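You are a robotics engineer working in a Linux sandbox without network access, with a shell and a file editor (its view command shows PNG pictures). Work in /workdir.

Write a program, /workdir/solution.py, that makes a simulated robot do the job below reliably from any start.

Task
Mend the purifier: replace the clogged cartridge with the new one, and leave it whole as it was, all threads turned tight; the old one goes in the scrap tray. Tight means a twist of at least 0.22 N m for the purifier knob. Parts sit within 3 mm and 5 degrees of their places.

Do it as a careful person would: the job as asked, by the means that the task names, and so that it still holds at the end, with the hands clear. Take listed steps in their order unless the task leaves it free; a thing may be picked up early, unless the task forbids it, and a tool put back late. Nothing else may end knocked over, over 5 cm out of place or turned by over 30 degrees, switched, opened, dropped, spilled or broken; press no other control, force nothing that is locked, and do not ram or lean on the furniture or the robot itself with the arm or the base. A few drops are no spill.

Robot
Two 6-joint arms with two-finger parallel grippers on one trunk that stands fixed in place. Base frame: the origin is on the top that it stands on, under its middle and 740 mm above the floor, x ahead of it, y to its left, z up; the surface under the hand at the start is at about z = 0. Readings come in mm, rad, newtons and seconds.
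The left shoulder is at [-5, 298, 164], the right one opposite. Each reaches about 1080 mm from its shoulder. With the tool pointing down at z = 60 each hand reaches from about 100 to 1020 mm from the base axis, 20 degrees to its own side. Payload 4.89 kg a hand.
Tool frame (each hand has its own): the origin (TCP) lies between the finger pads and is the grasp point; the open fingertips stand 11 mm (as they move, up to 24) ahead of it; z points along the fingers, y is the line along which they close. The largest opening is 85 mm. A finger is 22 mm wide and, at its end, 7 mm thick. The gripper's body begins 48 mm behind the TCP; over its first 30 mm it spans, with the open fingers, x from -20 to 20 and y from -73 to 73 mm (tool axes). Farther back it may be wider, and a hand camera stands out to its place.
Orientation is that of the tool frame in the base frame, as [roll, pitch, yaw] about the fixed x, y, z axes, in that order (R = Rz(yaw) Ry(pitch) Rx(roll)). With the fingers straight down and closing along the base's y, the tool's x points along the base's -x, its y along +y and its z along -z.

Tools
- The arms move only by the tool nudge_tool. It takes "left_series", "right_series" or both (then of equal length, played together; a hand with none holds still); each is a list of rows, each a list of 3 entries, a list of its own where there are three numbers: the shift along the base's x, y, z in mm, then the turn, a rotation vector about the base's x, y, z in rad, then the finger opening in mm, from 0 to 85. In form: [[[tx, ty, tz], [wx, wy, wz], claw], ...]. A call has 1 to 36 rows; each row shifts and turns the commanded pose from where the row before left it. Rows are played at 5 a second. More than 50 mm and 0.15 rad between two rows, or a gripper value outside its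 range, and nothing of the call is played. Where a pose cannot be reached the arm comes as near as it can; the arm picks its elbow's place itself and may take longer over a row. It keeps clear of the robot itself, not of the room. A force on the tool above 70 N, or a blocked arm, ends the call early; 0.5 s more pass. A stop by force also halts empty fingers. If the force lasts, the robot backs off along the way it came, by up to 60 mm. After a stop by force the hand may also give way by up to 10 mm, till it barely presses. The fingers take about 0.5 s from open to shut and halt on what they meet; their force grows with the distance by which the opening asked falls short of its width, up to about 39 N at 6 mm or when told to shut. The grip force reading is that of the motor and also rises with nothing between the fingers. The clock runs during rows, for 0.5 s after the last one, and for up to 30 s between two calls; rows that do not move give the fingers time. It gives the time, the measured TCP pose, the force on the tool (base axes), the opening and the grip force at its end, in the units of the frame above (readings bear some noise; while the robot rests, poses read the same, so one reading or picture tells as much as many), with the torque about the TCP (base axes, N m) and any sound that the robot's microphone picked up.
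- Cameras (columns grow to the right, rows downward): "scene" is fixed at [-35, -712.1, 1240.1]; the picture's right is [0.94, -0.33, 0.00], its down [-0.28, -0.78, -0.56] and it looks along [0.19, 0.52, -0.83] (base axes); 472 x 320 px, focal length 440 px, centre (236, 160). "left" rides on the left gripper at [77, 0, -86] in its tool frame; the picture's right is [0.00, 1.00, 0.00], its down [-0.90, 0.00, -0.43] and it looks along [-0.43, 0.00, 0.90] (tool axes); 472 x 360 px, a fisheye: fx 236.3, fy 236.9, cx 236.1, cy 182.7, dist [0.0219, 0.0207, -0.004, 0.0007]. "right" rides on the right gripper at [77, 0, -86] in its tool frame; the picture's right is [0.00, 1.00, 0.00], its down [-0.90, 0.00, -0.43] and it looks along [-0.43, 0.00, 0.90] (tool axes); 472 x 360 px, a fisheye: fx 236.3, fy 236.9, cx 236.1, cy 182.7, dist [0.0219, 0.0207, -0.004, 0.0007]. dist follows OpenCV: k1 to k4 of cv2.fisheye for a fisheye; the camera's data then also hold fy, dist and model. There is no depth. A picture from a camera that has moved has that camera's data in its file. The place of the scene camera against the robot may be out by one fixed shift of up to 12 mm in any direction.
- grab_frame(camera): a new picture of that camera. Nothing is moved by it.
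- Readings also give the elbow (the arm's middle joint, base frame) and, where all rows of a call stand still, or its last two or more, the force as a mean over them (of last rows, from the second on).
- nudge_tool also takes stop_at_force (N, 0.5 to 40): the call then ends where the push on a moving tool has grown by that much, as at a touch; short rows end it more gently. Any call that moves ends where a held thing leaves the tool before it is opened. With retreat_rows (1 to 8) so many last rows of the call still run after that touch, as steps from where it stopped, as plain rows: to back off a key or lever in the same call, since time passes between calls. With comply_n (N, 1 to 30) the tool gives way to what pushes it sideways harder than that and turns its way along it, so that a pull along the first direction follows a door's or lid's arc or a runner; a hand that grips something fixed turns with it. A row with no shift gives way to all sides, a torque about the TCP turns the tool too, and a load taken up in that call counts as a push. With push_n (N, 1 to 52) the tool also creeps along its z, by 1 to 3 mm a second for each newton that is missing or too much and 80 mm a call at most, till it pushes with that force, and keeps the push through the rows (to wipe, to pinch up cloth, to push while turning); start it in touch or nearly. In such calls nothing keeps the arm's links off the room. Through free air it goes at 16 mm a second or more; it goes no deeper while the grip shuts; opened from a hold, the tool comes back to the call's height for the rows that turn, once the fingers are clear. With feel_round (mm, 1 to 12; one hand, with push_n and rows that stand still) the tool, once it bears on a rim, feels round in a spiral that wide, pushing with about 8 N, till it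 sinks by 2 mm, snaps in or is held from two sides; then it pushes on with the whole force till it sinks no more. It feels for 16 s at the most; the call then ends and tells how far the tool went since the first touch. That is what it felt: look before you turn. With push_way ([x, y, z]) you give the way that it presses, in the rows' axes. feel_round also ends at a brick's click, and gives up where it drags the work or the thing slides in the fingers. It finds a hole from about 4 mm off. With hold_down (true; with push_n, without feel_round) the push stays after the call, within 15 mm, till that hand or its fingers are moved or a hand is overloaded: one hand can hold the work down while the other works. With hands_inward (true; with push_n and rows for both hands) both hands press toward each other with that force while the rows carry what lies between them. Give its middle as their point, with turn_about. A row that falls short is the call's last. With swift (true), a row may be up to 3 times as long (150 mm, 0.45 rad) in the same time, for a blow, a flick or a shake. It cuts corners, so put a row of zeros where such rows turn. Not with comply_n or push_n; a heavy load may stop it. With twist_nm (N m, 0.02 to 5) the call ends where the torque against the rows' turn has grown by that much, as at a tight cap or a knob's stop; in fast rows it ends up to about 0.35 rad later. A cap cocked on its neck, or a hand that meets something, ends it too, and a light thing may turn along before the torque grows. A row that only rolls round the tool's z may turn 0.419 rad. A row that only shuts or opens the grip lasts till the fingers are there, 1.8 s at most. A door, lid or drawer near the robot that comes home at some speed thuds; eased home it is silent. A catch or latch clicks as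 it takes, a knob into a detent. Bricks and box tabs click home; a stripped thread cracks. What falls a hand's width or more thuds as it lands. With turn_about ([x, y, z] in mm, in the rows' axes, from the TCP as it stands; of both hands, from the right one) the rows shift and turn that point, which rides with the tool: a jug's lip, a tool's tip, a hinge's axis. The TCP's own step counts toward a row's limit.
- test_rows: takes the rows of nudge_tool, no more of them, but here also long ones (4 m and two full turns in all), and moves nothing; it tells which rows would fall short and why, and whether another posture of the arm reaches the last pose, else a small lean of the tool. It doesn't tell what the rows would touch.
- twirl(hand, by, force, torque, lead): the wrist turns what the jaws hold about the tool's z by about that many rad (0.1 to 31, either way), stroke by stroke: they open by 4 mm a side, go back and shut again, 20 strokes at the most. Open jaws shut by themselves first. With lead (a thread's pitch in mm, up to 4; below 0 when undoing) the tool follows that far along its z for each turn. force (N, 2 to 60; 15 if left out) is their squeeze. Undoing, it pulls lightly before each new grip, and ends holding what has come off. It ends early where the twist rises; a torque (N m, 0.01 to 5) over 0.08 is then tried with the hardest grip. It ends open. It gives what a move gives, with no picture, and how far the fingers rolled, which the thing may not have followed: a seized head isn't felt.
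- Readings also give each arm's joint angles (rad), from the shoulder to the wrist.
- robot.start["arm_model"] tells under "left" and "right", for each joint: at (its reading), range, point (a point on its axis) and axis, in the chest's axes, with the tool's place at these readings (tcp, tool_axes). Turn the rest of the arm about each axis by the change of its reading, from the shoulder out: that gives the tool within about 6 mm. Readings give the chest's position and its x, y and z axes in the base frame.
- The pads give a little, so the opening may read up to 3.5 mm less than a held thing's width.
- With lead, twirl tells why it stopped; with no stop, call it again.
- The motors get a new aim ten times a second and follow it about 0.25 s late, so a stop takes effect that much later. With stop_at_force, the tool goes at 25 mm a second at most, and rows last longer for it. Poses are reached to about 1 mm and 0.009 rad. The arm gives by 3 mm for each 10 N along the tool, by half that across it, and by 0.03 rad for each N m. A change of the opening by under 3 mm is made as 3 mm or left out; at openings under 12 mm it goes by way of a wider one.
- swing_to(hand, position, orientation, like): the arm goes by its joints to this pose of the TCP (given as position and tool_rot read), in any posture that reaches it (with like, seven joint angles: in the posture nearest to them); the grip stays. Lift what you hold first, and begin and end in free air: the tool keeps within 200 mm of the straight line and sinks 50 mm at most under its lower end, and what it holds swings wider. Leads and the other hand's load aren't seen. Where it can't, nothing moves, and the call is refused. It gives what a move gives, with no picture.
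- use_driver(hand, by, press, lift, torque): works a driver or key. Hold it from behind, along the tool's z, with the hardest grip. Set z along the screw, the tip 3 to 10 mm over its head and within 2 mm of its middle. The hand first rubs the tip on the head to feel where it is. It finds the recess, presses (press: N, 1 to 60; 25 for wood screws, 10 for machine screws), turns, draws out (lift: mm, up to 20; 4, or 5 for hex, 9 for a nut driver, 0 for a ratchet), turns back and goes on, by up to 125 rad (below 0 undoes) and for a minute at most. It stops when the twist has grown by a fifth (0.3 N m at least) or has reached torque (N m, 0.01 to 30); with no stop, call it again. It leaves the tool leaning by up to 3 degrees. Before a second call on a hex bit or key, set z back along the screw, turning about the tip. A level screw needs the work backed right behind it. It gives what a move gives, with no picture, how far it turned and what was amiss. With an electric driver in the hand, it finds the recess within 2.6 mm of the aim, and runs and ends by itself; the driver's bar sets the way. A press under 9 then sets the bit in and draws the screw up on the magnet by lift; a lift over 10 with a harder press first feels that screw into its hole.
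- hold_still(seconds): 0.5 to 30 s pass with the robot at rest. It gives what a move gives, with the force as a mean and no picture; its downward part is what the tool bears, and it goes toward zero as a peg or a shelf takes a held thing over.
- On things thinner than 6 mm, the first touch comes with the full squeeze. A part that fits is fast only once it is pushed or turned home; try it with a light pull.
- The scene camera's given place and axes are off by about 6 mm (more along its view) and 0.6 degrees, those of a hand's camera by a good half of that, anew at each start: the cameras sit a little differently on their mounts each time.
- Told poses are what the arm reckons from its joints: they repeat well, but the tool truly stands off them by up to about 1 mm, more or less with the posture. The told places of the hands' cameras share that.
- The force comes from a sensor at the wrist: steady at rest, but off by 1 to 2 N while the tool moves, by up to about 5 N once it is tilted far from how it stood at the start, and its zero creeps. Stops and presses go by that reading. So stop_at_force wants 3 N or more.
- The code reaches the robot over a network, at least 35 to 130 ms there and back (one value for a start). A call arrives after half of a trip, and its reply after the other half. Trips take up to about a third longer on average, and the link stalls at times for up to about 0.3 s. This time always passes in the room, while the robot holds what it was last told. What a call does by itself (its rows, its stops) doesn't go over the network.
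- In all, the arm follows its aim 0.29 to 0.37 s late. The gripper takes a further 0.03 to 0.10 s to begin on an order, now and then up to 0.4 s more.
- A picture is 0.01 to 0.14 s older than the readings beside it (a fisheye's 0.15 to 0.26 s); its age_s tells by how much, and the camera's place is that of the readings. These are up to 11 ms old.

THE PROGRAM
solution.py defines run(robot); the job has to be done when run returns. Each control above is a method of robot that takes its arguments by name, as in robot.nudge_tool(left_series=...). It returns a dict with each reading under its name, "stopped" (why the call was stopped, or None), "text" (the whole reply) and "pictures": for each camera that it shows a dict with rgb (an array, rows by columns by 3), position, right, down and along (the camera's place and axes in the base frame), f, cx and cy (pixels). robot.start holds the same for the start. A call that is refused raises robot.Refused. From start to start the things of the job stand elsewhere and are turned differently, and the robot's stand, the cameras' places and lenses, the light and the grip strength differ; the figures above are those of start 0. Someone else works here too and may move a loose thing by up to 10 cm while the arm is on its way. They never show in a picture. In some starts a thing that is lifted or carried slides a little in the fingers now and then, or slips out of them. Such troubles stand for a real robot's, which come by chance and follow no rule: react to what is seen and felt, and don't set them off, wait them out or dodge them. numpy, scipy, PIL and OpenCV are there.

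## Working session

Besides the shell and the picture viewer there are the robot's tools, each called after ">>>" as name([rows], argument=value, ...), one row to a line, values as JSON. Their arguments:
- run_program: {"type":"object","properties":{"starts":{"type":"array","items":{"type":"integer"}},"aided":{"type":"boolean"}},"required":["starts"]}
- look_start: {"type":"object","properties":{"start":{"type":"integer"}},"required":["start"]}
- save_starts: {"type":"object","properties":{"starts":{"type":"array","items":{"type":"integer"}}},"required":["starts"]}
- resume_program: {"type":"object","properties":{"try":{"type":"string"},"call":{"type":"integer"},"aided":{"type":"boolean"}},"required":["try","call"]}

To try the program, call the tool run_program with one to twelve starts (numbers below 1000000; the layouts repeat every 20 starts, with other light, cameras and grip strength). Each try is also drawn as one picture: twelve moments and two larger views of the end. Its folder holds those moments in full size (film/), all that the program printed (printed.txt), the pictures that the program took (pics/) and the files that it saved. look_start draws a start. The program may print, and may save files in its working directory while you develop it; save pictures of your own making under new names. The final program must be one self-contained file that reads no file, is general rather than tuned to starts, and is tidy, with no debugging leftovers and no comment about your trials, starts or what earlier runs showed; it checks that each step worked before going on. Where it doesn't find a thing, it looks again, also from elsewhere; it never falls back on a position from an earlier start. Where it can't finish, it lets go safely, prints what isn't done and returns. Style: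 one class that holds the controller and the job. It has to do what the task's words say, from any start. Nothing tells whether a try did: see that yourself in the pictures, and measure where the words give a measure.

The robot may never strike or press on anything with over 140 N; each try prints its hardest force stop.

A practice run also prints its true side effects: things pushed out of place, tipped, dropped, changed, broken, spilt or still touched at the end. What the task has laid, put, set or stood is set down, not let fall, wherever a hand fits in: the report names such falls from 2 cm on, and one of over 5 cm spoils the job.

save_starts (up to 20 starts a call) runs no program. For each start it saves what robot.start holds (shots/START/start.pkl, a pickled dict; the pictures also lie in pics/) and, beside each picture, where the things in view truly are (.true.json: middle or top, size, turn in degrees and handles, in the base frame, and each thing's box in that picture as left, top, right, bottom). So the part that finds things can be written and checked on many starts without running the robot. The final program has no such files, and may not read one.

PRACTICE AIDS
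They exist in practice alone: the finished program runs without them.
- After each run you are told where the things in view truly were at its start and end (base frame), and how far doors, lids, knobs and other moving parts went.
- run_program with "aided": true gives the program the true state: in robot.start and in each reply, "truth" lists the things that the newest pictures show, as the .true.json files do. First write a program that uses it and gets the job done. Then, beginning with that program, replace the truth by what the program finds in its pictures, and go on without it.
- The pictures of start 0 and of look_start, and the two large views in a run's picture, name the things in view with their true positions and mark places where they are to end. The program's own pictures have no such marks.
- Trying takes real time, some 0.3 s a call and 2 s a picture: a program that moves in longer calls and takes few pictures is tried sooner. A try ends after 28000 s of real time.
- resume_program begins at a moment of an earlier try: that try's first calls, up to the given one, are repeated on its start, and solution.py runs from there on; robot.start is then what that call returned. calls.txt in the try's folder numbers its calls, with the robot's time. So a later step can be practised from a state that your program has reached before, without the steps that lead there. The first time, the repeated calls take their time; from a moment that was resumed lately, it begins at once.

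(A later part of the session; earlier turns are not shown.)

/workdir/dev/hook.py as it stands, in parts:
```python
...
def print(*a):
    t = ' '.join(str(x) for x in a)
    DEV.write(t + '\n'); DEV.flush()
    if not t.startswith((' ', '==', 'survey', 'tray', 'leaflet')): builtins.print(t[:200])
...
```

```bash
cd /workdir && sed -n 960,1410p solution.py
```

```text
    def stance_for(self, held, place, yaw, lean=0):
        """The stance that brings the middle of a part that is held so to a place."""
        stance = np.r_[STILL, yaw, self.wrap(self.slant(held) + lean * np.pi / 2)]
        return stance + np.r_[place - self.carried(held, stance).middle, 0, 0]

    def grip_test(self, name, margin):
        """The opening that leaves a margin round a part, and a test of whether a grip has that margin all
        round and has not been tried twice."""
        opening = min(2 * PARTS[name].radius + 9 + 1.3 * margin, 85)
        terrain, under = self.terrain(margin, name), self.terrain(margin, name, arch=False)
        points = self.hand_points(opening)
        return opening, lambda stance: (self.repeats(stance) < 2 and self.can_enter(terrain, under, stance, points)
                                        and self.can_reach(stance))

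    def release(self, held, spots):
        """How a part that is held so is best put down on one of these spots: as nearly upright as the
        grip allows and, outside the tray, so that a better grip can follow or, failing that, one that
        is nearly as good. None where there is no way."""
        name, part = held.name, PARTS[held.name]
        terrain, points = self.terrain(10, name), self.hand_points(2 * part.radius + 20, held)
        _, fits = self.grip_test(name, max(RISKS))
        for lean, slack, spot, yaw in product(self.leans(held), (0, 1), spots, self.yaws()):
            floor = self.floor(spot)
            place = np.r_[spot, floor + (part.radius if lean % 2 else part.height / 2)]
            stance = self.over(floor, self.stance_for(held, place, yaw, lean))
            pose = Record(middle=place, axis=self.carried(held, stance).axis)
            if self.repeats(stance) or not self.has_room(terrain, stance, points):
                continue
            better = (grip for grip in self.grips(name, pose)
                      if self.changes(self.grasp(name, pose, grip)) <= abs(lean) + slack)
            if (self.in_tray(spot) or any(map(fits, better))) and self.can_reach(stance):
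                return Record(stance=stance, pose=pose, points=points)
        return None

    def choose_grip(self, name):
        """The stance and the opening with which a part is best taken: with room to spare round the
        fingers, with few changes of grip to follow, and unlike the grips that have been tried."""
        pose, options, suits_tray = self.poses[name], [], {}
        for stance in self.grips(name, pose):
            held = self.grasp(name, pose, stance)
            slant = round(self.slant(held), 1)
            if name == OLD and slant not in suits_tray:
                suits_tray[slant] = self.release(held, self.tray_spots()) is not None
            cost = abs(stance[4]) if suits_tray.get(slant) else 10 * (self.changes(held) + (name == OLD)) + abs(slant)
            options += [(cost + 6 * self.repeats(stance) + risk, margin, stance) for margin, risk in RISKS.items()]
        tests = {margin: self.grip_test(name, margin) for margin in RISKS}
        for _, margin, stance in sorted(options, key=lambda option: option[0]):
            opening, fits = tests[margin]
            if fits(stance):
                return Record(stance=stance, opening=opening, move=None)
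        return None

    def prospects(self, name, ways, length):
        """For each way along which a part might be moved so far: the least room that it has there, and
        how good the way is, for its room and for leading toward the arm."""
        pose = self.poses[name]
        room = self.room(self.terrain(0, name, arch=False) < pose.middle[2] - self.depth(name, pose.axis) + 10)
        ahead = np.minimum(self.lookup(room, pose.middle + np.linspace(20, length, 6)[:, None, None] * ways), 70)
        return ahead.min(axis=0), ahead.mean(axis=0) - 0.1 * self.apart(pose.middle + 60 * ways, self.bases[self.hand])

    def choose_shove(self, name):
        """Where the shut fingers best come down behind a part to push it away from its neighbours."""
        pose, part, options = self.poses[name], PARTS[name], []
        terrain, points, depth = self.terrain(0, name), self.hand_points(0), self.depth(name, pose.axis)
        for yaw, side in product(np.arctan2(pose.axis[1], pose.axis[0]) + np.arange(-4, 5) * np.pi / 2, (1, -1)):
            way = side * self.level(yaw + np.pi / 2)
            behind = 11 + (part.height / 2 if abs(pose.axis @ way) > 0.7 else 0.85 * part.radius)
            stance = np.r_[pose.middle - behind * way + (depth - 0.45 * part.radius + 25) * Z, yaw, 0]
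            push = np.r_[60 * way, 0, 0]
            if self.repeats(stance) < 2 and all(self.posture(stance + change)[1] for change in (0, push, 100 * RISE)):
                headroom = min(self.headroom(terrain, stance + share * push, points) for share in (0, 0.3, 0.6, 1))
                (room,), (merit,) = self.prospects(name, way[None], 50 + behind)
                if headroom > -18 and room > 0.4 * part.radius:
                    options.append((25 * self.repeats(stance) - merit - min(headroom, 0), stance, push))
        return next((Record(stance=stance, opening=0, move=self.shove, push=push) for _, stance, push
                     in sorted(options, key=lambda option: option[0]) if self.can_reach(stance)), None)

    def choose_drag(self, name):
        """How the shut fingers best press on top of a part to drag it out of a corner, or into reach."""
        pose, points, ways = self.poses[name], self.hand_points(0), self.ring(Z, 12)
        terrain, under = self.terrain(2, name), self.terrain(2, name, arch=False)
        merits = self.prospects(name, ways, 60)[1] + 5 * np.abs(ways @ pose.axis)
        top = pose.middle + (PARTS[name].height / 2 if abs(pose.axis[2]) > 0.7 else PARTS[name].radius) * Z
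        for way, pitch, yaw in product(ways[np.argsort(-merits)[:3]], PITCHES, self.yaws()):
            stance, push = np.r_[top, yaw, pitch], np.r_[60 * way, 0, 0]
            stance[:3] -= self.orientation(stance) @ [-11 * np.sign(pitch), 0, 25]
            steps = [stance + 5 * RISE + share * push for share in (0, 0.5, 1)]
            if (not self.repeats(stance) and all(self.can_enter(terrain, under, step, points) for step in steps)
                    and self.can_reach(steps[0]) and self.can_reach(steps[-1])):
                return Record(stance=stance, opening=0, move=self.drag, push=push)
        return None

    # ------------------------------------------------------------------ taking and setting down

    def has_moved(self, name, planned, limit):
        pose = self.poses[name]
        return self.apart(planned.middle, pose.middle) > limit or pose.axis @ planned.axis < 0.99

    def shove(self, stance, push):
        if not self.follow([stance + 15 * RISE], 5, touch=4):
            self.follow([stance], 1.5, touch=3)
        self.follow([self.stance() + RISE + push], 4, touch=10)

    def drag(self, stance, push):
        self.follow([self.behind(stance) + 6 * RISE, stance + 6 * RISE, stance - 10 * RISE], 3, touch=4)
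        if abs(self.stance()[2] - stance[2]) < 8:
            self.play([(push[:3] / 15, STILL)] * 15, push_n=6, push_way=[0, 0, -1])

    def carry_off_neighbour(self, name):
        """Take away a part that is close to this one; tell whether there was any."""
        for other, pose in self.poses.items():
            near = other != name and self.apart(pose.middle, self.poses[name].middle) < 110 and not self.on_rod(pose)
            if near and self.choose_grip(other):
                self.take(other)
                self.park()
                return True
        return False

    def approach(self, name):
        """Bring the open hand over a part until a look from there agrees with the planned grip.
        Where the fingers cannot get round the part, room is made first."""
        for _ in range(8):
            planned = self.locate(name)
            plan = self.choose_grip(name)
            if not plan and self.carry_off_neighbour(name):
                continue
            plan = plan or not self.on_rod(planned) and (self.choose_shove(name) or self.choose_drag(name))
            if not plan:
                del self.poses[name]
                raise RuntimeError(f'the hand cannot get at the {name}')
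            entry, self.claw = self.behind(plan.stance), min(self.claw, plan.opening)
            self.travel(entry + max(10, 140 - entry[2]) * RISE)
            self.grip(plan.opening)
            if name not in self.observe():
                del self.poses[name]
            elif not self.has_moved(name, planned, 6):
                stance = plan.stance + np.r_[self.poses[name].middle - planned.middle, 0, 0]
                self.tried.append(stance)
                if not plan.move:
                    return stance
                plan.move(stance, plan.push)
                self.follow([self.stance() + 6 * RISE, self.behind(self.stance()) + 15 * RISE], 8, touch=20)
                self.observe()
        raise RuntimeError(f'the {name} is not where it seemed to be')

    def reach_for(self, name):
        """Put the open fingers round a part."""
        stance, planned = self.approach(name), self.poses[name]
        if self.follow([self.behind(stance), stance], 5, touch=7):
            if self.stance()[2] > stance[2] + 5:
                raise RuntimeError(f'the fingers met something on the way to the {name}')
            stance[2] = self.stance()[2] + 1
        if self.track(self.look(), name) and self.has_moved(name, planned, 8):
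            raise RuntimeError(f'the {name} is no longer between the fingers')
        self.settle(stance + np.r_[(self.poses[name].middle - planned.middle) * [1, 1, 0], 0, 0])

    def take(self, name):
        """Pick a part up, unless it is in the hand; from the purifier, it is unscrewed or drawn off the rod."""
        if self.held:
            if self.held.name == name:
                return
            self.park()
        self.reach_for(name)
        pose = self.poses[name]
        held = self.grasp(name, pose, self.stance())
        if name == KNOB and self.on_rod(pose):
            self.unscrew()
        self.grip(0)
        if abs(self.reading('grip_width') - 2 * PARTS[name].radius + 1) > 4:
            raise RuntimeError(f'the fingers did not close on the {name}')
        self.held, self.round = held, None
        del self.poses[name]
        if self.on_rod(pose) or self.hangs(name, pose):
            self.lift_off_rod()
        else:
            self.lift_off_table()
        self.observe()

    def lift_off_table(self):
        """Draw the held part back along the fingers, and then out from under the spout if it is still there."""
        start = self.stance() + 10 * RISE
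        back = self.behind(start, 0.3 + 0.2 * abs(start[4]))
        self.follow([start, back], 12)
        terrain, under = self.terrain(6), self.terrain(6, arch=False)
        points = self.hand_points(self.reading('grip_width'), self.held)
        for length, way in product(range(0, 141, 20), self.ring(Z, 12)):
            path = np.linspace(back, back + np.r_[length * way, 0, 0], 4)
            if (self.headroom(terrain, path[-1], points) > -50
                    and all(self.headroom(terrain, step, points, under) > -15 for step in path[1:] if length)):
                if length:
                    self.follow(path[1:], 5, touch=10)
                return

    def lift_off_rod(self):
        pose = self.held_pose()
        foot = pose.middle[2] - self.depth(self.held.name, pose.axis)
        self.follow([self.stance() + (max(ROD_TOP - foot, 0) + 14) * RISE], 12)

    def let_go(self, pose):
        """Open the fingers and rise; the part should have this pose, and is searched for if it has not."""
        name, self.held = self.held.name, None
        self.poses[name] = pose
        self.grip(2 * PARTS[name].radius + 20)
        self.follow([self.stance() + 70 * RISE], 20)
        if name not in self.observe():
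            del self.poses[name]
            self.search(name)

    def set_down(self, release):
        """Carry the held part to its spot and lower it until the floor there bears it."""
        name, stance, floor = self.held.name, release.stance, self.floor(release.pose.middle)
        self.tried.append(stance)
        self.travel(stance + (TRAY.rim + 8 - floor) * RISE)
        self.observe()
        if self.floor(release.pose.middle) != floor or not self.has_room(self.terrain(3), stance, release.points):
            raise RuntimeError(f'the spot for the {name} is no longer free')
        if not self.follow([stance + 15 * RISE, stance - 15 * RISE], 3, touch=4):
            raise RuntimeError(f'the {name} did not come to rest')
        if self.stance()[2] > stance[2] + 16:
            raise RuntimeError(f'something is in the way of the {name}')
        self.let_go(release.pose)

    def park(self):
        """Put the held part down on a free patch of the table."""
        release = self.release(self.held, list(self.free_spots(self.held.name)))
        if not release:
            raise RuntimeError(f'there is no room for the {self.held.name}')
        self.set_down(release)

    # ------------------------------------------------------------------ the purifier

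    def twirl(self, by, **options):
        self.state = self.robot.twirl(hand=self.hand, by=by, force=35, lead=float(np.sign(by) * LEAD), **options)
        self.claw = float(self.reading('grip_width'))
        return self.state['stopped'] or ''

    def unscrew(self):
        for _ in range(6):
            if 'come off' in self.twirl(-31):
                return
        raise RuntimeError('the knob does not come off')

    def over_rod(self, swing=0):
        """Carry the held part to just over the rod and line it up; gives the stance that would seat it."""
        name, yaw = self.held.name, self.heading(self.centre) + swing
        hover = self.centre + (ROD_TOP + PARTS[name].height / 2 + 12) * Z
        self.travel(self.stance_for(self.held, hover + 16 * Z, yaw))
        for _ in range(3):
            self.settle(self.stance_for(self.held, hover, yaw))
            self.observe()
            if self.changes(self.held):
                raise RuntimeError(f'the {name} has swung in the fingers')
            if self.apart(self.stance_for(self.held, hover, yaw), self.stance()) < 0.8:
                break
        return self.stance_for(self.held, self.seated(name).middle, yaw)

    def slides_home(self, aim):
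        """Lower the held part, feeling for its way where it catches; tell whether it reaches its seat."""
        home = aim.copy()
        for _ in range(4):
            depths = (-22, 8) if self.stance()[2] > home[2] + 25 else (8,)
            self.follow([home - depth * RISE for depth in depths], 5, touch=5)
            if self.stance()[2] < home[2] + 5:
                return True
            self.pause(3, push_n=10, feel_round=5)
            self.pause(5, push_n=10, comply_n=2)
            home[:2] = self.stance()[:2]
            if self.apart(home, aim) > 8:
                break
        return False

    def insert(self):
        """Slide the held cartridge or housing down the rod and press it home."""
        name = self.held.name
        if not self.slides_home(self.over_rod()):
            self.lift_off_rod()
            self.park()
            raise RuntimeError(f'the {name} does not go onto its seat')
        self.pause(4, push_n=12)
        self.let_go(self.seated(name))
        self.check_seated(name)

    def check_seated(self, name):
        pose = self.poses[name]
        if not self.on_rod(pose) or abs(pose.middle[2] - PARTS[name].seat) > 5:
            raise RuntimeError(f'the {name} does not sit in its place')

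    def catches_thread(self, feel):
        """Set the held knob on the rod and turn it; tell whether it then withstands a light pull."""
        if not self.follow([self.over_rod(2.2)], 1, touch=3):
            raise RuntimeError('the knob did not meet the rod')
        if feel:
            self.pause(3, push_n=5, feel_round=4)
        self.pause(5, push_n=5, comply_n=2)
        self.play([(STILL, -0.25 * Z)] * 16, push_n=5, twist_nm=0.2)
        resting = self.stance()
        if caught := self.follow([resting + 10 * RISE], 2, touch=8):
            self.follow([resting + RISE], 2)
        return caught

    def start_thread(self):
        if not (self.catches_thread(feel=False) or self.catches_thread(feel=True)):
            self.park()
            raise RuntimeError('the knob did not catch its thread')
        self.poses[KNOB], self.held = self.seated(KNOB), None

    def tighten(self):
        """Turn the knob until it takes the full twist once more without going any further."""
        for _ in range(8):
            if 'twist' in self.twirl(31, torque=TWIST) and abs(self.state['fingers rolled']) < 0.3:
                break
        else:
            raise RuntimeError('the knob does not come tight')
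        self.follow([self.stance() + 65 * RISE], 20)
        self.observe()
        self.check_seated(KNOB)

    # ------------------------------------------------------------------ the steps of the job

    def survey(self):
        self.fold_away('right')
        views = self.find_purifier()
        self.table |= self.top_view(views, 'wood', 0) > 0.5
        self.find_spout(views[-6:])
        self.find_leaflet(views)
        self.find_tray(views)
        if cartridge := self.detect(views[-6:], NEW):
            self.poses[NEW] = cartridge
        self.locate_tray()
        self.locate(NEW)
        return True

    def locate_tray(self):
        for stance in self.lookouts(self.centre):
            if self.tray:
                return
            self.travel(stance)
            self.observe()
        raise LookupError('the scrap tray is nowhere to be seen')

    def set_aside(self, name):
        """Tell whether a part rests on the table, clear of purifier and tray; if not, bring it there."""
        place = self.centre if self.held else self.locate(name).middle
        if self.apart(place, self.centre) > FOOT.radius + PARTS[name].radius and not self.in_tray(place):
            return True
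        self.take(name)
        self.park()
        return False

    def scrap(self):
        self.locate_tray()
        self.take(OLD)
        release = self.release(self.held, self.tray_spots())
        if not release:
            self.park()
            return False
        self.set_down(release)
        return self.in_tray(self.poses[OLD].middle, 15)

    def take_upright(self, name):
        """Take a part, and tell whether it is held from above. If not, it is put down nearer to upright."""
        self.take(name)
        if not self.changes(self.held):
            return True
        self.park()
        return False

    def put_in(self, name):
        if upright := self.take_upright(name):
            self.insert()
        return upright

    def screw_on(self):
        if upright := self.take_upright(KNOB):
            self.start_thread()
            self.tighten()
        return upright

    def look_over(self):
        """Rise clear of the work, and see that the clogged cartridge is still in the tray."""
        if not self.held:
            self.travel(np.r_[self.centre[:2], 340, self.heading(self.centre) + 1.6, 0])
            self.observe()
            self.locate_tray()
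            if self.in_tray(self.locate(OLD).middle):
                return True
        self.scrap()
        return False

    def clear_hand(self):
        """After a setback, back out of whatever the hand was at, giving way where the arm cannot follow."""
        back = self.stance()
        if self.held:
            back = back + 15 * RISE
        else:
            self.grip(max(self.reading('grip_width'), self.claw, 60))
            if back[2] < 280:
                back = self.behind(back) + 15 * RISE
        inward = -self.level(self.heading(back))
        ways = (back + np.r_[length * inward, swing, 0] for length in (0, 40, 80) for swing in (0, 0.3, -0.3))
        for stance in islice((stance for stance in ways if not self.shortfalls([stance])), 1):
            self.follow([stance], 8, touch=20)

    def attempt(self, step, *arguments):
        """Repeat a step until it tells that it is done."""
        self.tried, troubled = [], False
        for _ in range(16):
            try:
                if troubled:
                    troubled = False
                    self.clear_hand()
                if step(*arguments):
                    return
            except (RuntimeError, self.robot.Refused) as setback:
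                print(f'Setback: {setback}.')
                troubled = True
        raise LookupError('sixteen tries came to nothing')

    def leave_safely(self):
        """Put down what is in the hand and rise clear, as far as that can be done."""
        for _ in range(3):
            with suppress(RuntimeError, LookupError, self.robot.Refused):
                if self.held:
                    self.park()
                self.clear_hand()
                return

    def run(self):
        steps = [('find the things', self.survey),
                 ('take the knob off', self.set_aside, KNOB),
                 ('take the housing off', self.set_aside, HOUSING),
                 ('put the clogged cartridge in the tray', self.scrap),
                 ('fit the new cartridge', self.put_in, NEW),
                 ('put the housing back', self.put_in, HOUSING),
                 ('screw the knob tight', self.screw_on),
                 ('look the work over', self.look_over)]
        try:
            while steps:
                self.attempt(*steps[0][1:])
                steps.pop(0)
            print('The purifier is mended.')
        except LookupError as reason:
            self.leave_safely()
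            print(f'Stopped: {reason}. Not done: {", ".join(step[0] for step in steps)}.')


def run(robot):
    PurifierJob(robot).run()
```

>>> run_program(starts=[112,113,114,115,116,117,118,119,120,121,122,123])

```text
start 112: the program ran to its end; ended at 685 s after 227 calls; force stops 0; side effects: none; picture: runs/037_start112/film.png
truly, at the start (base frame, mm): new cartridge middle [234.0, -283.0, 48.0], turned -175.0 degrees; purifier housing middle [285.0, -80.0, 78.0], turned -90.0 degrees; purifier knob middle [285.0, -80.0, 142.0], turned -90.0 degrees; scrap tray top [190.0, 171.0, 4.0], turned 119.0 degrees; purifier leaflet middle [553.0, 214.0, 133.0], turned -89.0 degrees
truly, at the end (base frame, mm): purifier housing middle [285.0, -81.0, 78.0], turned -90.0 degrees; purifier knob middle [285.0, -80.0, 142.0], turned 129.0 degrees; clogged cartridge middle [193.0, 173.0, 52.0], turned -165.0 degrees; scrap tray top [190.0, 171.0, 4.0], turned 119.0 degrees; scrap tray middle [190.0, 171.0, 15.0], turned -61.0 degrees
Setback: the knob is no longer between the fingers.
The purifier is mended.

start 113: the program ran to its end; ended at 794 s after 277 calls; force stops 0; side effects: none; picture: runs/037_start113/film.png
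truly, at the start (base frame, mm): new cartridge middle [219.0, -254.0, 48.0], turned 116.0 degrees; purifier housing middle [285.0, -130.0, 78.0], turned -90.0 degrees; purifier knob middle [285.0, -130.0, 142.0], turned -90.0 degrees; scrap tray top [201.0, 235.0, 4.0], turned 61.0 degrees; purifier leaflet middle [577.0, 60.0, 133.0], turned -99.0 degrees
truly, at the end (base frame, mm): purifier housing middle [285.0, -130.0, 78.0], turned 159.0 degrees; purifier knob middle [285.0, -130.0, 142.0], turned 33.0 degrees; clogged cartridge middle [201.0, 237.0, 52.0], turned 180.0 degrees; scrap tray top [201.0, 235.0, 4.0], turned 61.0 degrees; purifier leaflet middle [577.0, 60.0, 133.0], turned -99.0 degrees
Setback: the housing slipped from the fingers.
The purifier is mended.

start 114: the program ran to its end; ended at 681 s after 196 calls; force stops 0; side effects: none; picture: runs/037_start114/film.png
truly, at the start (base frame, mm): new cartridge middle [283.0, -309.0, 48.0], turned -128.0 degrees; purifier housing middle [285.0, -80.0, 78.0], turned -90.0 degrees; purifier knob middle [285.0, -80.0, 142.0], turned -90.0 degrees; scrap tray top [192.0, 277.0, 4.0], turned 121.0 degrees; purifier leaflet middle [578.0, 74.0, 133.0], turned -69.0 degrees
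truly, at the end (base frame, mm): purifier housing middle [286.0, -80.0, 78.0], turned -89.0 degrees; purifier knob middle [285.0, -80.0, 142.0], turned -123.0 degrees; clogged cartridge middle [192.0, 275.0, 52.0], turned 90.0 degrees; scrap tray top [192.0, 277.0, 4.0], turned 121.0 degrees; purifier leaflet middle [578.0, 74.0, 133.0], turned -69.0 degrees
The purifier is mended.

start 115: the program ran to its end; ended at 671 s after 199 calls; force stops 0; side effects: none; picture: runs/037_start115/film.png
truly, at the start (base frame, mm): new cartridge middle [283.0, -180.0, 48.0], turned -168.0 degrees; purifier housing middle [285.0, -30.0, 78.0], turned -90.0 degrees; purifier knob middle [285.0, -30.0, 142.0], turned -90.0 degrees; scrap tray top [243.0, 283.0, 4.0], turned 92.0 degrees; purifier leaflet middle [657.0, 219.0, 133.0], turned -89.0 degrees
truly, at the end (base frame, mm): purifier housing middle [285.0, -29.0, 78.0], turned -90.0 degrees; purifier knob middle [285.0, -30.0, 142.0], turned 34.0 degrees; clogged cartridge middle [245.0, 283.0, 52.0], turned 179.0 degrees; scrap tray top [243.0, 283.0, 4.0], turned 92.0 degrees
The purifier is mended.

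start 116: the program ran to its end; ended at 687 s after 219 calls; force stops 0; side effects: none; picture: runs/037_start116/film.png
truly, at the start (base frame, mm): new cartridge middle [253.0, -313.0, 48.0], turned 12.0 degrees; purifier housing middle [285.0, -30.0, 78.0], turned -90.0 degrees; purifier knob middle [285.0, -30.0, 142.0], turned -90.0 degrees; scrap tray top [171.0, 214.0, 4.0], turned 125.0 degrees; purifier leaflet middle [595.0, 182.0, 133.0], turned -102.0 degrees
truly, at the end (base frame, mm): purifier housing middle [285.0, -31.0, 78.0], turned -176.0 degrees; purifier knob middle [285.0, -30.0, 142.0], turned 28.0 degrees; clogged cartridge middle [172.0, 217.0, 52.0], turned 164.0 degrees; scrap tray top [171.0, 214.0, 4.0], turned 125.0 degrees; scrap tray middle [171.0, 214.0, 15.0], turned -55.0 degrees
The purifier is mended.

start 117: the program ran to its end; ended at 646 s after 198 calls; force stops 0; side effects: none; picture: runs/037_start117/film.png
truly, at the start (base frame, mm): new cartridge middle [237.0, -257.0, 48.0], turned 96.0 degrees; purifier housing middle [235.0, -80.0, 78.0], turned -90.0 degrees; purifier knob middle [235.0, -80.0, 142.0], turned -90.0 degrees; scrap tray top [123.0, 264.0, 4.0], turned 108.0 degrees; purifier leaflet middle [500.0, -5.0, 133.0], turned -101.0 degrees
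truly, at the end (base frame, mm): purifier housing middle [236.0, -81.0, 78.0], turned -90.0 degrees; purifier knob middle [235.0, -80.0, 142.0], turned 33.0 degrees; clogged cartridge middle [123.0, 267.0, 52.0], turned -14.0 degrees; scrap tray top [123.0, 264.0, 4.0], turned 108.0 degrees; purifier leaflet middle [500.0, -5.0, 133.0], turned -101.0 degrees
The purifier is mended.

start 118: the program ran to its end; ended at 660 s after 206 calls; force stops 0; side effects: none; picture: runs/037_start118/film.png
truly, at the start (base frame, mm): new cartridge middle [354.0, -332.0, 48.0], turned 79.0 degrees; purifier housing middle [285.0, -80.0, 78.0], turned -90.0 degrees; purifier knob middle [285.0, -80.0, 142.0], turned -90.0 degrees; scrap tray top [282.0, 206.0, 4.0], turned 61.0 degrees; purifier leaflet middle [588.0, 83.0, 133.0], turned -88.0 degrees
truly, at the end (base frame, mm): purifier housing middle [286.0, -80.0, 78.0], turned -89.0 degrees; purifier knob middle [285.0, -80.0, 142.0], turned 37.0 degrees; clogged cartridge middle [284.0, 206.0, 52.0], turned -91.0 degrees; scrap tray top [282.0, 206.0, 4.0], turned 61.0 degrees; purifier leaflet middle [588.0, 83.0, 133.0], turned -88.0 degrees; scrap tray middle [282.0, 206.0, 15.0], turned -119.0 degrees
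The purifier is mended.

start 119: the program ran to its end; ended at 678 s after 202 calls; force stops 0; side effects: none; picture: runs/037_start119/film.png
truly, at the start (base frame, mm): new cartridge middle [214.0, -357.0, 48.0], turned -82.0 degrees; purifier housing middle [235.0, -30.0, 78.0], turned -90.0 degrees; purifier knob middle [235.0, -30.0, 142.0], turned -90.0 degrees; scrap tray top [247.0, 175.0, 4.0], turned 62.0 degrees; purifier leaflet middle [544.0, 236.0, 133.0], turned -89.0 degrees
truly, at the end (base frame, mm): purifier housing middle [236.0, -31.0, 78.0], turned -88.0 degrees; purifier knob middle [235.0, -30.0, 142.0], turned 34.0 degrees; clogged cartridge middle [261.0, 196.0, 52.0], turned -94.0 degrees; scrap tray top [248.0, 175.0, 4.0], turned 62.0 degrees; scrap tray middle [248.0, 175.0, 15.0], turned -118.0 degrees
The purifier is mended.

start 120: the program ran to its end; ended at 676 s after 212 calls; force stops 0; side effects: none; picture: runs/037_start120/film.png
truly, at the start (base frame, mm): new cartridge middle [203.0, -279.0, 48.0], turned 102.0 degrees; purifier housing middle [235.0, -130.0, 78.0], turned -90.0 degrees; purifier knob middle [235.0, -130.0, 142.0], turned -90.0 degrees; scrap tray top [175.0, 227.0, 4.0], turned 120.0 degrees; purifier leaflet middle [556.0, 43.0, 133.0], turned -83.0 degrees
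truly, at the end (base frame, mm): purifier housing middle [234.0, -130.0, 78.0], turned -91.0 degrees; purifier knob middle [235.0, -130.0, 142.0], turned 18.0 degrees; clogged cartridge middle [176.0, 225.0, 52.0], turned 165.0 degrees; scrap tray top [175.0, 227.0, 4.0], turned 120.0 degrees; purifier leaflet middle [556.0, 43.0, 133.0], turned -83.0 degrees
The purifier is mended.

start 121: the program ran to its end; ended at 683 s after 209 calls; force stops 0; side effects: none; picture: runs/037_start121/film.png
truly, at the start (base frame, mm): new cartridge middle [223.0, -220.0, 48.0], turned -175.0 degrees; purifier housing middle [185.0, -130.0, 78.0], turned -90.0 degrees; purifier knob middle [185.0, -130.0, 142.0], turned -90.0 degrees; scrap tray top [161.0, 109.0, 4.0], turned 53.0 degrees; purifier leaflet middle [478.0, 140.0, 133.0], turned -108.0 degrees
truly, at the end (base frame, mm): purifier housing middle [185.0, -131.0, 78.0], turned -93.0 degrees; purifier knob middle [185.0, -130.0, 142.0], turned 26.0 degrees; clogged cartridge middle [161.0, 108.0, 52.0], turned 60.0 degrees; scrap tray top [161.0, 109.0, 4.0], turned 53.0 degrees; scrap tray middle [161.0, 109.0, 15.0], turned -127.0 degrees
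The purifier is mended.

start 122: the program ran to its end; ended at 674 s after 196 calls; force stops 0; side effects: none; picture: runs/037_start122/film.png
truly, at the start (base frame, mm): new cartridge middle [337.0, -324.0, 48.0], turned -69.0 degrees; purifier housing middle [235.0, -80.0, 78.0], turned -90.0 degrees; purifier knob middle [235.0, -80.0, 142.0], turned -90.0 degrees; scrap tray top [299.0, 278.0, 4.0], turned 90.0 degrees; purifier leaflet middle [514.0, 156.0, 133.0], turned -89.0 degrees; scrap tray middle [299.0, 278.0, 15.0], turned -90.0 degrees
truly, at the end (base frame, mm): purifier housing middle [236.0, -79.0, 78.0], turned -90.0 degrees; purifier knob middle [235.0, -80.0, 142.0], turned 27.0 degrees; clogged cartridge middle [301.0, 278.0, 52.0], turned -90.0 degrees; scrap tray top [299.0, 278.0, 4.0], turned 90.0 degrees; purifier leaflet middle [514.0, 156.0, 133.0], turned -89.0 degrees
The purifier is mended.

start 123: the program ran to its end; ended at 706 s after 235 calls; force stops 0; side effects: none; picture: runs/037_start123/film.png
truly, at the start (base frame, mm): new cartridge middle [294.0, -175.0, 48.0], turned 86.0 degrees; purifier housing middle [235.0, -80.0, 78.0], turned -90.0 degrees; purifier knob middle [235.0, -80.0, 142.0], turned -90.0 degrees; scrap tray top [215.0, 195.0, 4.0], turned 122.0 degrees; purifier leaflet middle [536.0, -34.0, 133.0], turned -70.0 degrees; scrap tray middle [215.0, 195.0, 15.0], turned -58.0 degrees
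truly, at the end (base frame, mm): purifier housing middle [236.0, -80.0, 78.0], turned -90.0 degrees; purifier knob middle [235.0, -80.0, 142.0], turned 34.0 degrees; clogged cartridge middle [216.0, 197.0, 52.0], turned -165.0 degrees; scrap tray top [215.0, 195.0, 4.0], turned 122.0 degrees; purifier leaflet middle [536.0, -34.0, 133.0], turned -70.0 degrees; scrap tray middle [215.0, 195.0, 15.0], turned -58.0 degrees
Setback: the fingers did not close on the knob.
The purifier is mended.
```

View /workdir/runs/037_start116/film.png

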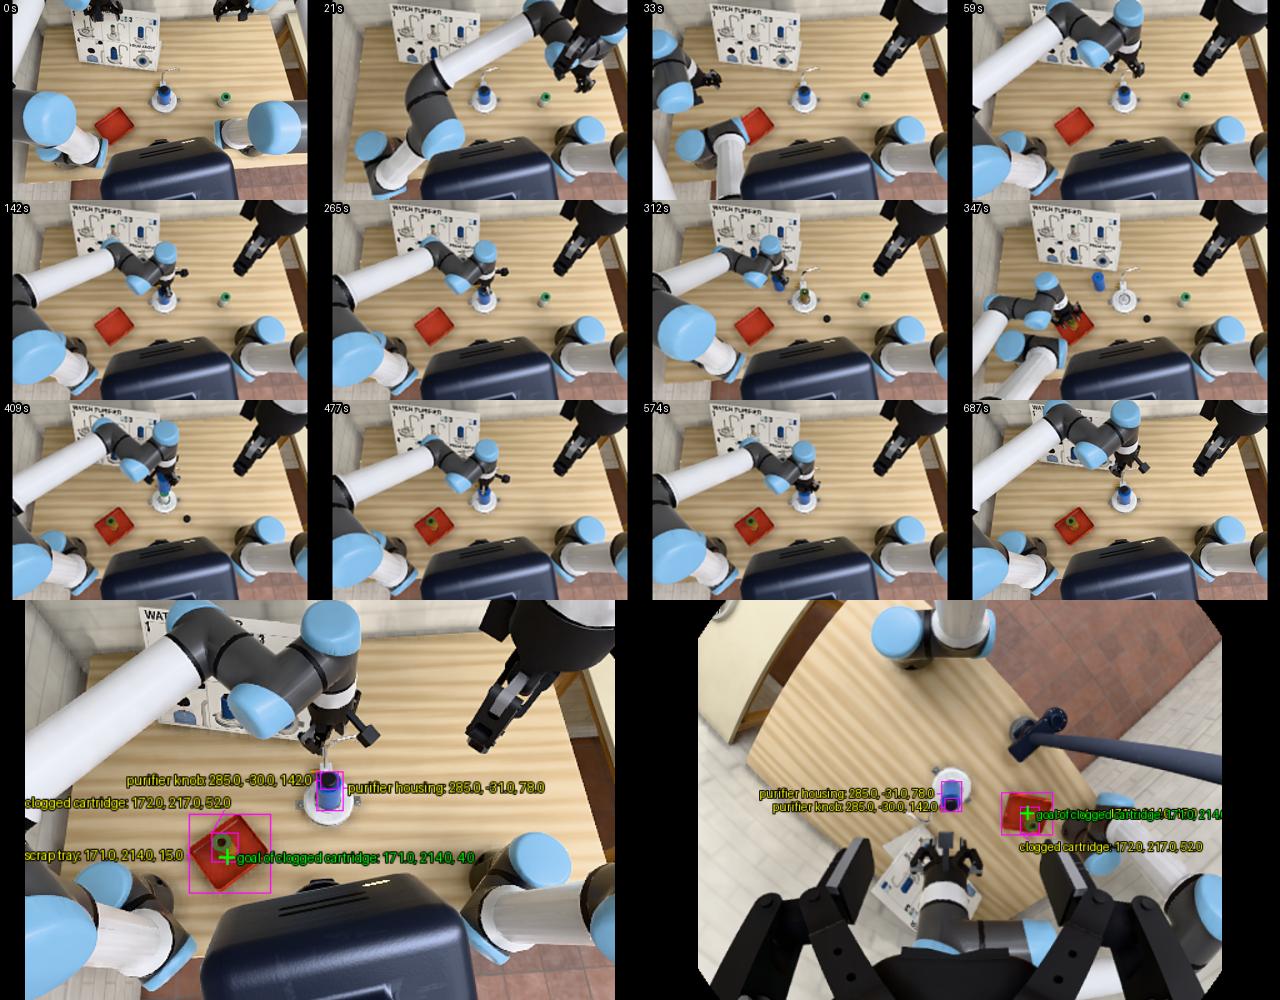

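```bash
cd /workdir && cp solution.py dev/solution_037.py && cp -r dev/src dev/src_v5 && ls runs/037_start116 runs/037_start116/film && for s in 112 113 123; do echo == $s; cat runs/037_start$s/printed.txt; done; tail -25 runs/037_start116/calls.txt
```

```text
runs/037_start116:
calls.txt
film
film.png
pics
printed.txt
solution.py

runs/037_start116/film:
00_0s.png
01_21s.png
02_33s.png
03_59s.png
04_142s.png
05_265s.png
06_312s.png
07_347s.png
08_409s.png
09_477s.png
10_574s.png
11_687s.png
== 112
Setback: the knob is no longer between the fingers.
The purifier is mended.
== 113
Setback: the housing slipped from the fingers.
The purifier is mended.
== 123
Setback: the fingers did not close on the knob.
The purifier is mended.
195 478.2 s grab_frame
196 479.2 s nudge_tool
197 480.1 s nudge_tool
198 480.2 s grab_frame
199 481.2 s nudge_tool
200 482.1 s nudge_tool
201 483.0 s nudge_tool
202 483.9 s nudge_tool
203 484.0 s grab_frame
204 487.5 s nudge_tool
205 498.9 s nudge_tool
206 500.6 s nudge_tool
207 504.9 s nudge_tool
208 506.0 s nudge_tool
209 506.9 s nudge_tool
210 573.8 s twirl
211 640.0 s twirl
212 663.7 s twirl
213 676.2 s twirl
214 677.7 s nudge_tool
215 678.6 s nudge_tool
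216 678.7 s grab_frame
217 685.7 s nudge_tool
218 686.6 s nudge_tool
219 686.7 s grab_frame
```

```bash
cd /workdir && ls runs/037_start116/pics | grep png | wc -l && python3 - <<'E'
import glob,cv2,numpy as np
fs=sorted(glob.glob('runs/037_start116/pics/*left.png'))
print(len(fs))
ims=[cv2.imread(f) for f in fs]
sel=[i for i in range(len(ims))]
th=[cv2.resize(im,(236,180)) for im in ims]
for i,t in enumerate(th): cv2.putText(t,str(i),(4,16),0,0.6,(0,255,255),2)
while len(th)%7: th.append(np.zeros_like(th[0]))
cv2.imwrite('/tmp/m.png',np.vstack([np.hstack(th[i:i+7]) for i in range(0,len(th),7)]))
E
```

```text
50
48
```

View /tmp/m.png

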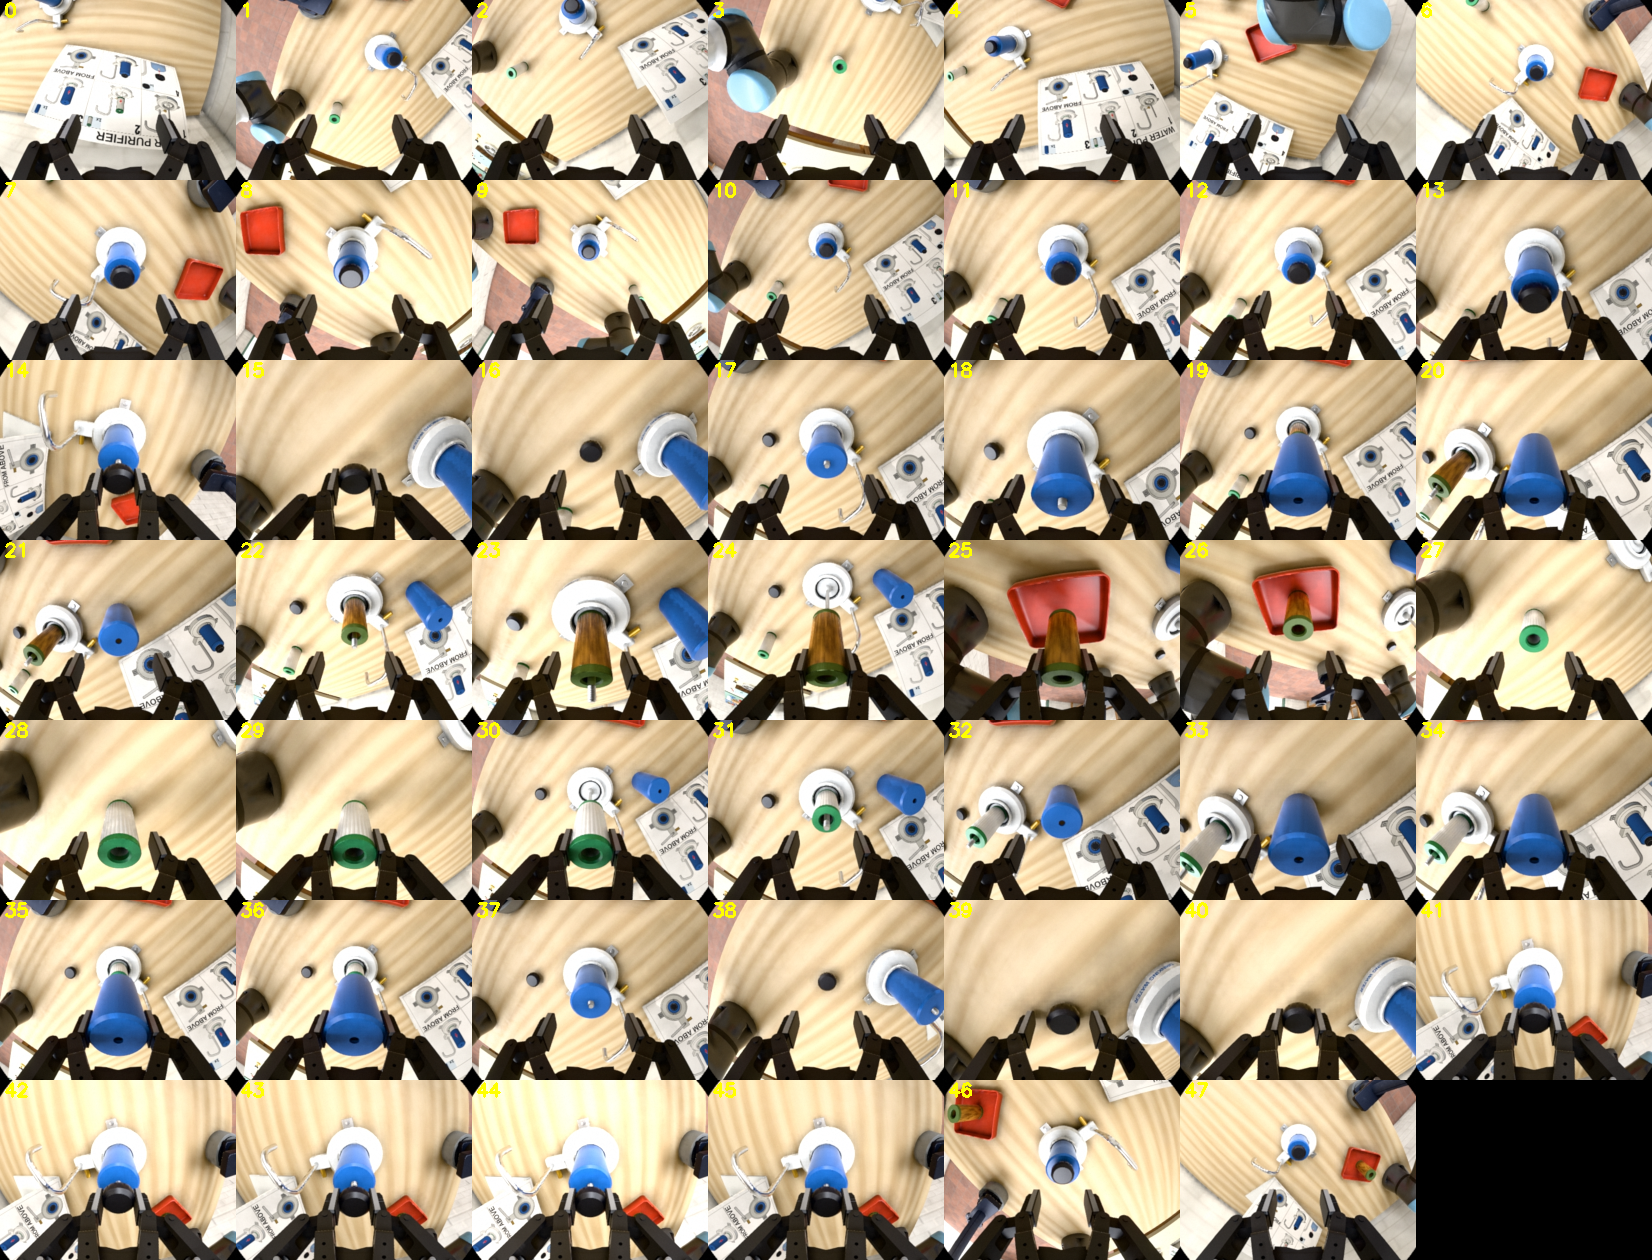

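>>> run_program(starts=[124,125,126,127,128,129,130,131,132,133,134,135])

```text
start 124: the program ran to its end; ended at 687 s after 217 calls; force stops 0; side effects: none; picture: runs/038_start124/film.png
truly, at the start (base frame, mm): new cartridge middle [198.0, -412.0, 48.0], turned 36.0 degrees; purifier housing middle [235.0, -130.0, 78.0], turned -90.0 degrees; purifier knob middle [235.0, -130.0, 142.0], turned -90.0 degrees; scrap tray top [312.0, 156.0, 4.0], turned 93.0 degrees; purifier leaflet middle [555.0, 18.0, 133.0], turned -90.0 degrees; scrap tray middle [312.0, 156.0, 15.0], turned -87.0 degrees
truly, at the end (base frame, mm): purifier housing middle [235.0, -129.0, 78.0], turned -102.0 degrees; purifier knob middle [235.0, -130.0, 142.0], turned 31.0 degrees; clogged cartridge middle [316.0, 156.0, 52.0], turned -94.0 degrees; scrap tray top [312.0, 156.0, 4.0], turned 93.0 degrees; purifier leaflet middle [555.0, 18.0, 133.0], turned -90.0 degrees; scrap tray middle [312.0, 156.0, 15.0], turned -87.0 degrees
The purifier is mended.

start 125: the program ran to its end; ended at 667 s after 203 calls; force stops 0; side effects: none; picture: runs/038_start125/film.png
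truly, at the start (base frame, mm): new cartridge middle [166.0, -200.0, 48.0], turned -126.0 degrees; purifier housing middle [285.0, -80.0, 78.0], turned -90.0 degrees; purifier knob middle [285.0, -80.0, 142.0], turned -90.0 degrees; scrap tray top [283.0, 277.0, 4.0], turned 71.0 degrees; purifier leaflet middle [658.0, 3.0, 133.0], turned -88.0 degrees
truly, at the end (base frame, mm): purifier housing middle [286.0, -80.0, 78.0], turned -90.0 degrees; purifier knob middle [285.0, -80.0, 142.0], turned 29.0 degrees; clogged cartridge middle [286.0, 275.0, 52.0], turned -90.0 degrees; scrap tray top [283.0, 277.0, 4.0], turned 71.0 degrees
The purifier is mended.

start 126: the program ran to its end; ended at 1004 s after 449 calls; force stops 0; side effects: none; picture: runs/038_start126/film.png
truly, at the start (base frame, mm): new cartridge middle [205.0, -169.0, 48.0], turned -97.0 degrees; purifier housing middle [285.0, -30.0, 78.0], turned -90.0 degrees; purifier knob middle [285.0, -30.0, 142.0], turned -90.0 degrees; scrap tray top [219.0, 173.0, 4.0], turned 78.0 degrees; purifier leaflet middle [547.0, 19.0, 133.0], turned -100.0 degrees
truly, at the end (base frame, mm): purifier housing middle [285.0, -30.0, 78.0], turned 14.0 degrees; purifier knob middle [285.0, -30.0, 142.0], turned -76.0 degrees; clogged cartridge middle [220.0, 175.0, 52.0], turned -153.0 degrees; scrap tray top [237.0, 166.0, 4.0], turned 82.0 degrees; purifier leaflet middle [547.0, 19.0, 133.0], turned -100.0 degrees; scrap tray middle [237.0, 166.0, 15.0], turned -98.0 degrees
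Setback: the knob slipped from the fingers.
Setback: the housing slipped from the fingers.
The purifier is mended.

start 127: the program ran to its end; ended at 711 s after 221 calls; force stops 0; side effects: none; picture: runs/038_start127/film.png
truly, at the start (base frame, mm): new cartridge middle [265.0, -168.0, 48.0], turned -90.0 degrees; purifier housing middle [185.0, -80.0, 78.0], turned -90.0 degrees; purifier knob middle [185.0, -80.0, 142.0], turned -90.0 degrees; scrap tray top [201.0, 283.0, 4.0], turned 81.0 degrees; purifier leaflet middle [543.0, 2.0, 133.0], turned -86.0 degrees
truly, at the end (base frame, mm): purifier housing middle [185.0, -81.0, 78.0], turned -91.0 degrees; purifier knob middle [185.0, -80.0, 142.0], turned 24.0 degrees; clogged cartridge middle [201.0, 284.0, 52.0], turned 89.0 degrees; scrap tray top [201.0, 283.0, 4.0], turned 81.0 degrees; purifier leaflet middle [543.0, 2.0, 133.0], turned -86.0 degrees
The purifier is mended.

start 128: the program ran to its end; ended at 717 s after 222 calls; force stops 0; side effects: none; picture: runs/038_start128/film.png
truly, at the start (base frame, mm): new cartridge middle [186.0, -401.0, 48.0], turned 67.0 degrees; purifier housing middle [285.0, -130.0, 78.0], turned -90.0 degrees; purifier knob middle [285.0, -130.0, 142.0], turned -90.0 degrees; scrap tray top [252.0, 232.0, 4.0], turned 86.0 degrees; purifier leaflet middle [629.0, 45.0, 133.0], turned -103.0 degrees
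truly, at the end (base frame, mm): purifier housing middle [285.0, -131.0, 78.0], turned 97.0 degrees; purifier knob middle [285.0, -130.0, 142.0], turned 18.0 degrees; clogged cartridge middle [253.0, 231.0, 52.0], turned -93.0 degrees; scrap tray top [252.0, 232.0, 4.0], turned 86.0 degrees
Setback: the new cartridge slipped from the fingers.
The purifier is mended.

start 129: the program ran to its end; ended at 629 s after 190 calls; force stops 0; side effects: none; picture: runs/038_start129/film.png
truly, at the start (base frame, mm): new cartridge middle [137.0, -231.0, 48.0], turned -102.0 degrees; purifier housing middle [285.0, -30.0, 78.0], turned -90.0 degrees; purifier knob middle [285.0, -30.0, 142.0], turned -90.0 degrees; scrap tray top [263.0, 345.0, 4.0], turned 86.0 degrees; purifier leaflet middle [546.0, 215.0, 133.0], turned -83.0 degrees
truly, at the end (base frame, mm): purifier housing middle [286.0, -30.0, 78.0], turned -90.0 degrees; purifier knob middle [285.0, -30.0, 142.0], turned 25.0 degrees; clogged cartridge middle [265.0, 348.0, 52.0], turned -167.0 degrees; scrap tray top [263.0, 345.0, 4.0], turned 86.0 degrees; purifier leaflet middle [546.0, 215.0, 133.0], turned -83.0 degrees
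The purifier is mended.

start 130: the program ran to its end; ended at 656 s after 198 calls; force stops 0; side effects: none; picture: runs/038_start130/film.png
truly, at the start (base frame, mm): new cartridge middle [276.0, -368.0, 48.0], turned -115.0 degrees; purifier housing middle [185.0, -80.0, 78.0], turned -90.0 degrees; purifier knob middle [185.0, -80.0, 142.0], turned -90.0 degrees; scrap tray top [186.0, 185.0, 4.0], turned 88.0 degrees; purifier leaflet middle [539.0, 3.0, 133.0], turned -88.0 degrees
truly, at the end (base frame, mm): purifier housing middle [185.0, -81.0, 78.0], turned -91.0 degrees; purifier knob middle [185.0, -80.0, 142.0], turned 24.0 degrees; clogged cartridge middle [184.0, 183.0, 52.0], turned -165.0 degrees; scrap tray top [186.0, 185.0, 4.0], turned 88.0 degrees; scrap tray middle [186.0, 185.0, 15.0], turned -92.0 degrees; purifier leaflet middle [539.0, 3.0, 133.0], turned -88.0 degrees
The purifier is mended.

start 131: the program ran to its end; ended at 712 s after 219 calls; force stops 0; side effects: none; picture: runs/038_start131/film.png
truly, at the start (base frame, mm): new cartridge middle [230.0, -283.0, 48.0], turned -125.0 degrees; purifier housing middle [285.0, -130.0, 78.0], turned -90.0 degrees; purifier knob middle [285.0, -130.0, 142.0], turned -90.0 degrees; scrap tray top [237.0, 196.0, 4.0], turned 122.0 degrees; purifier leaflet middle [577.0, 72.0, 133.0], turned -87.0 degrees
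truly, at the end (base frame, mm): purifier housing middle [285.0, -131.0, 78.0], turned -91.0 degrees; purifier knob middle [285.0, -130.0, 142.0], turned -51.0 degrees; clogged cartridge middle [252.0, 205.0, 52.0], turned -91.0 degrees; scrap tray top [237.0, 196.0, 4.0], turned 122.0 degrees; purifier leaflet middle [577.0, 72.0, 133.0], turned -87.0 degrees
The purifier is mended.

start 132: the program ran to its end; ended at 650 s after 198 calls; force stops 0; side effects: none; picture: runs/038_start132/film.png
truly, at the start (base frame, mm): new cartridge middle [234.0, -283.0, 48.0], turned -175.0 degrees; purifier housing middle [285.0, -80.0, 78.0], turned -90.0 degrees; purifier knob middle [285.0, -80.0, 142.0], turned -90.0 degrees; scrap tray top [189.0, 171.0, 4.0], turned 119.0 degrees; purifier leaflet middle [553.0, 215.0, 133.0], turned -89.0 degrees
truly, at the end (base frame, mm): purifier housing middle [285.0, -80.0, 78.0], turned -89.0 degrees; purifier knob middle [285.0, -80.0, 142.0], turned 36.0 degrees; clogged cartridge middle [193.0, 173.0, 52.0], turned -165.0 degrees; scrap tray top [189.0, 171.0, 4.0], turned 119.0 degrees; scrap tray middle [189.0, 171.0, 15.0], turned -61.0 degrees
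The purifier is mended.

start 133: the program ran to its end; ended at 688 s after 199 calls; force stops 0; side effects: none; picture: runs/038_start133/film.png
truly, at the start (base frame, mm): new cartridge middle [219.0, -254.0, 48.0], turned 116.0 degrees; purifier housing middle [285.0, -130.0, 78.0], turned -90.0 degrees; purifier knob middle [285.0, -130.0, 142.0], turned -90.0 degrees; scrap tray top [201.0, 235.0, 4.0], turned 61.0 degrees; purifier leaflet middle [577.0, 60.0, 133.0], turned -99.0 degrees
truly, at the end (base frame, mm): purifier housing middle [284.0, -131.0, 78.0], turned -90.0 degrees; purifier knob middle [285.0, -130.0, 142.0], turned 25.0 degrees; clogged cartridge middle [201.0, 236.0, 52.0], turned 179.0 degrees; scrap tray top [201.0, 235.0, 4.0], turned 61.0 degrees; purifier leaflet middle [577.0, 60.0, 133.0], turned -99.0 degrees
The purifier is mended.

start 134: the program ran to its end; ended at 833 s after 314 calls; force stops 0; side effects: none; picture: runs/038_start134/film.png
truly, at the start (base frame, mm): new cartridge middle [283.0, -309.0, 48.0], turned -128.0 degrees; purifier housing middle [285.0, -80.0, 78.0], turned -90.0 degrees; purifier knob middle [285.0, -80.0, 142.0], turned -90.0 degrees; scrap tray top [192.0, 277.0, 4.0], turned 121.0 degrees; purifier leaflet middle [578.0, 74.0, 133.0], turned -69.0 degrees
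truly, at the end (base frame, mm): purifier housing middle [285.0, -81.0, 78.0], turned 5.0 degrees; purifier knob middle [285.0, -80.0, 142.0], turned 36.0 degrees; clogged cartridge middle [193.0, 275.0, 52.0], turned 90.0 degrees; scrap tray top [192.0, 277.0, 4.0], turned 121.0 degrees; purifier leaflet middle [578.0, 74.0, 133.0], turned -70.0 degrees
Setback: the housing slipped from the fingers.
The purifier is mended.

start 135: the program ran to its end; ended at 634 s after 200 calls; force stops 0; side effects: none; picture: runs/038_start135/film.png
truly, at the start (base frame, mm): new cartridge middle [283.0, -180.0, 48.0], turned -168.0 degrees; purifier housing middle [285.0, -30.0, 78.0], turned -90.0 degrees; purifier knob middle [285.0, -30.0, 142.0], turned -90.0 degrees; scrap tray top [243.0, 283.0, 4.0], turned 92.0 degrees; purifier leaflet middle [657.0, 219.0, 133.0], turned -89.0 degrees
truly, at the end (base frame, mm): purifier housing middle [286.0, -30.0, 78.0], turned -83.0 degrees; purifier knob middle [285.0, -30.0, 142.0], turned 40.0 degrees; clogged cartridge middle [245.0, 285.0, 52.0], turned 179.0 degrees; scrap tray top [243.0, 283.0, 4.0], turned 92.0 degrees
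The purifier is mended.
```

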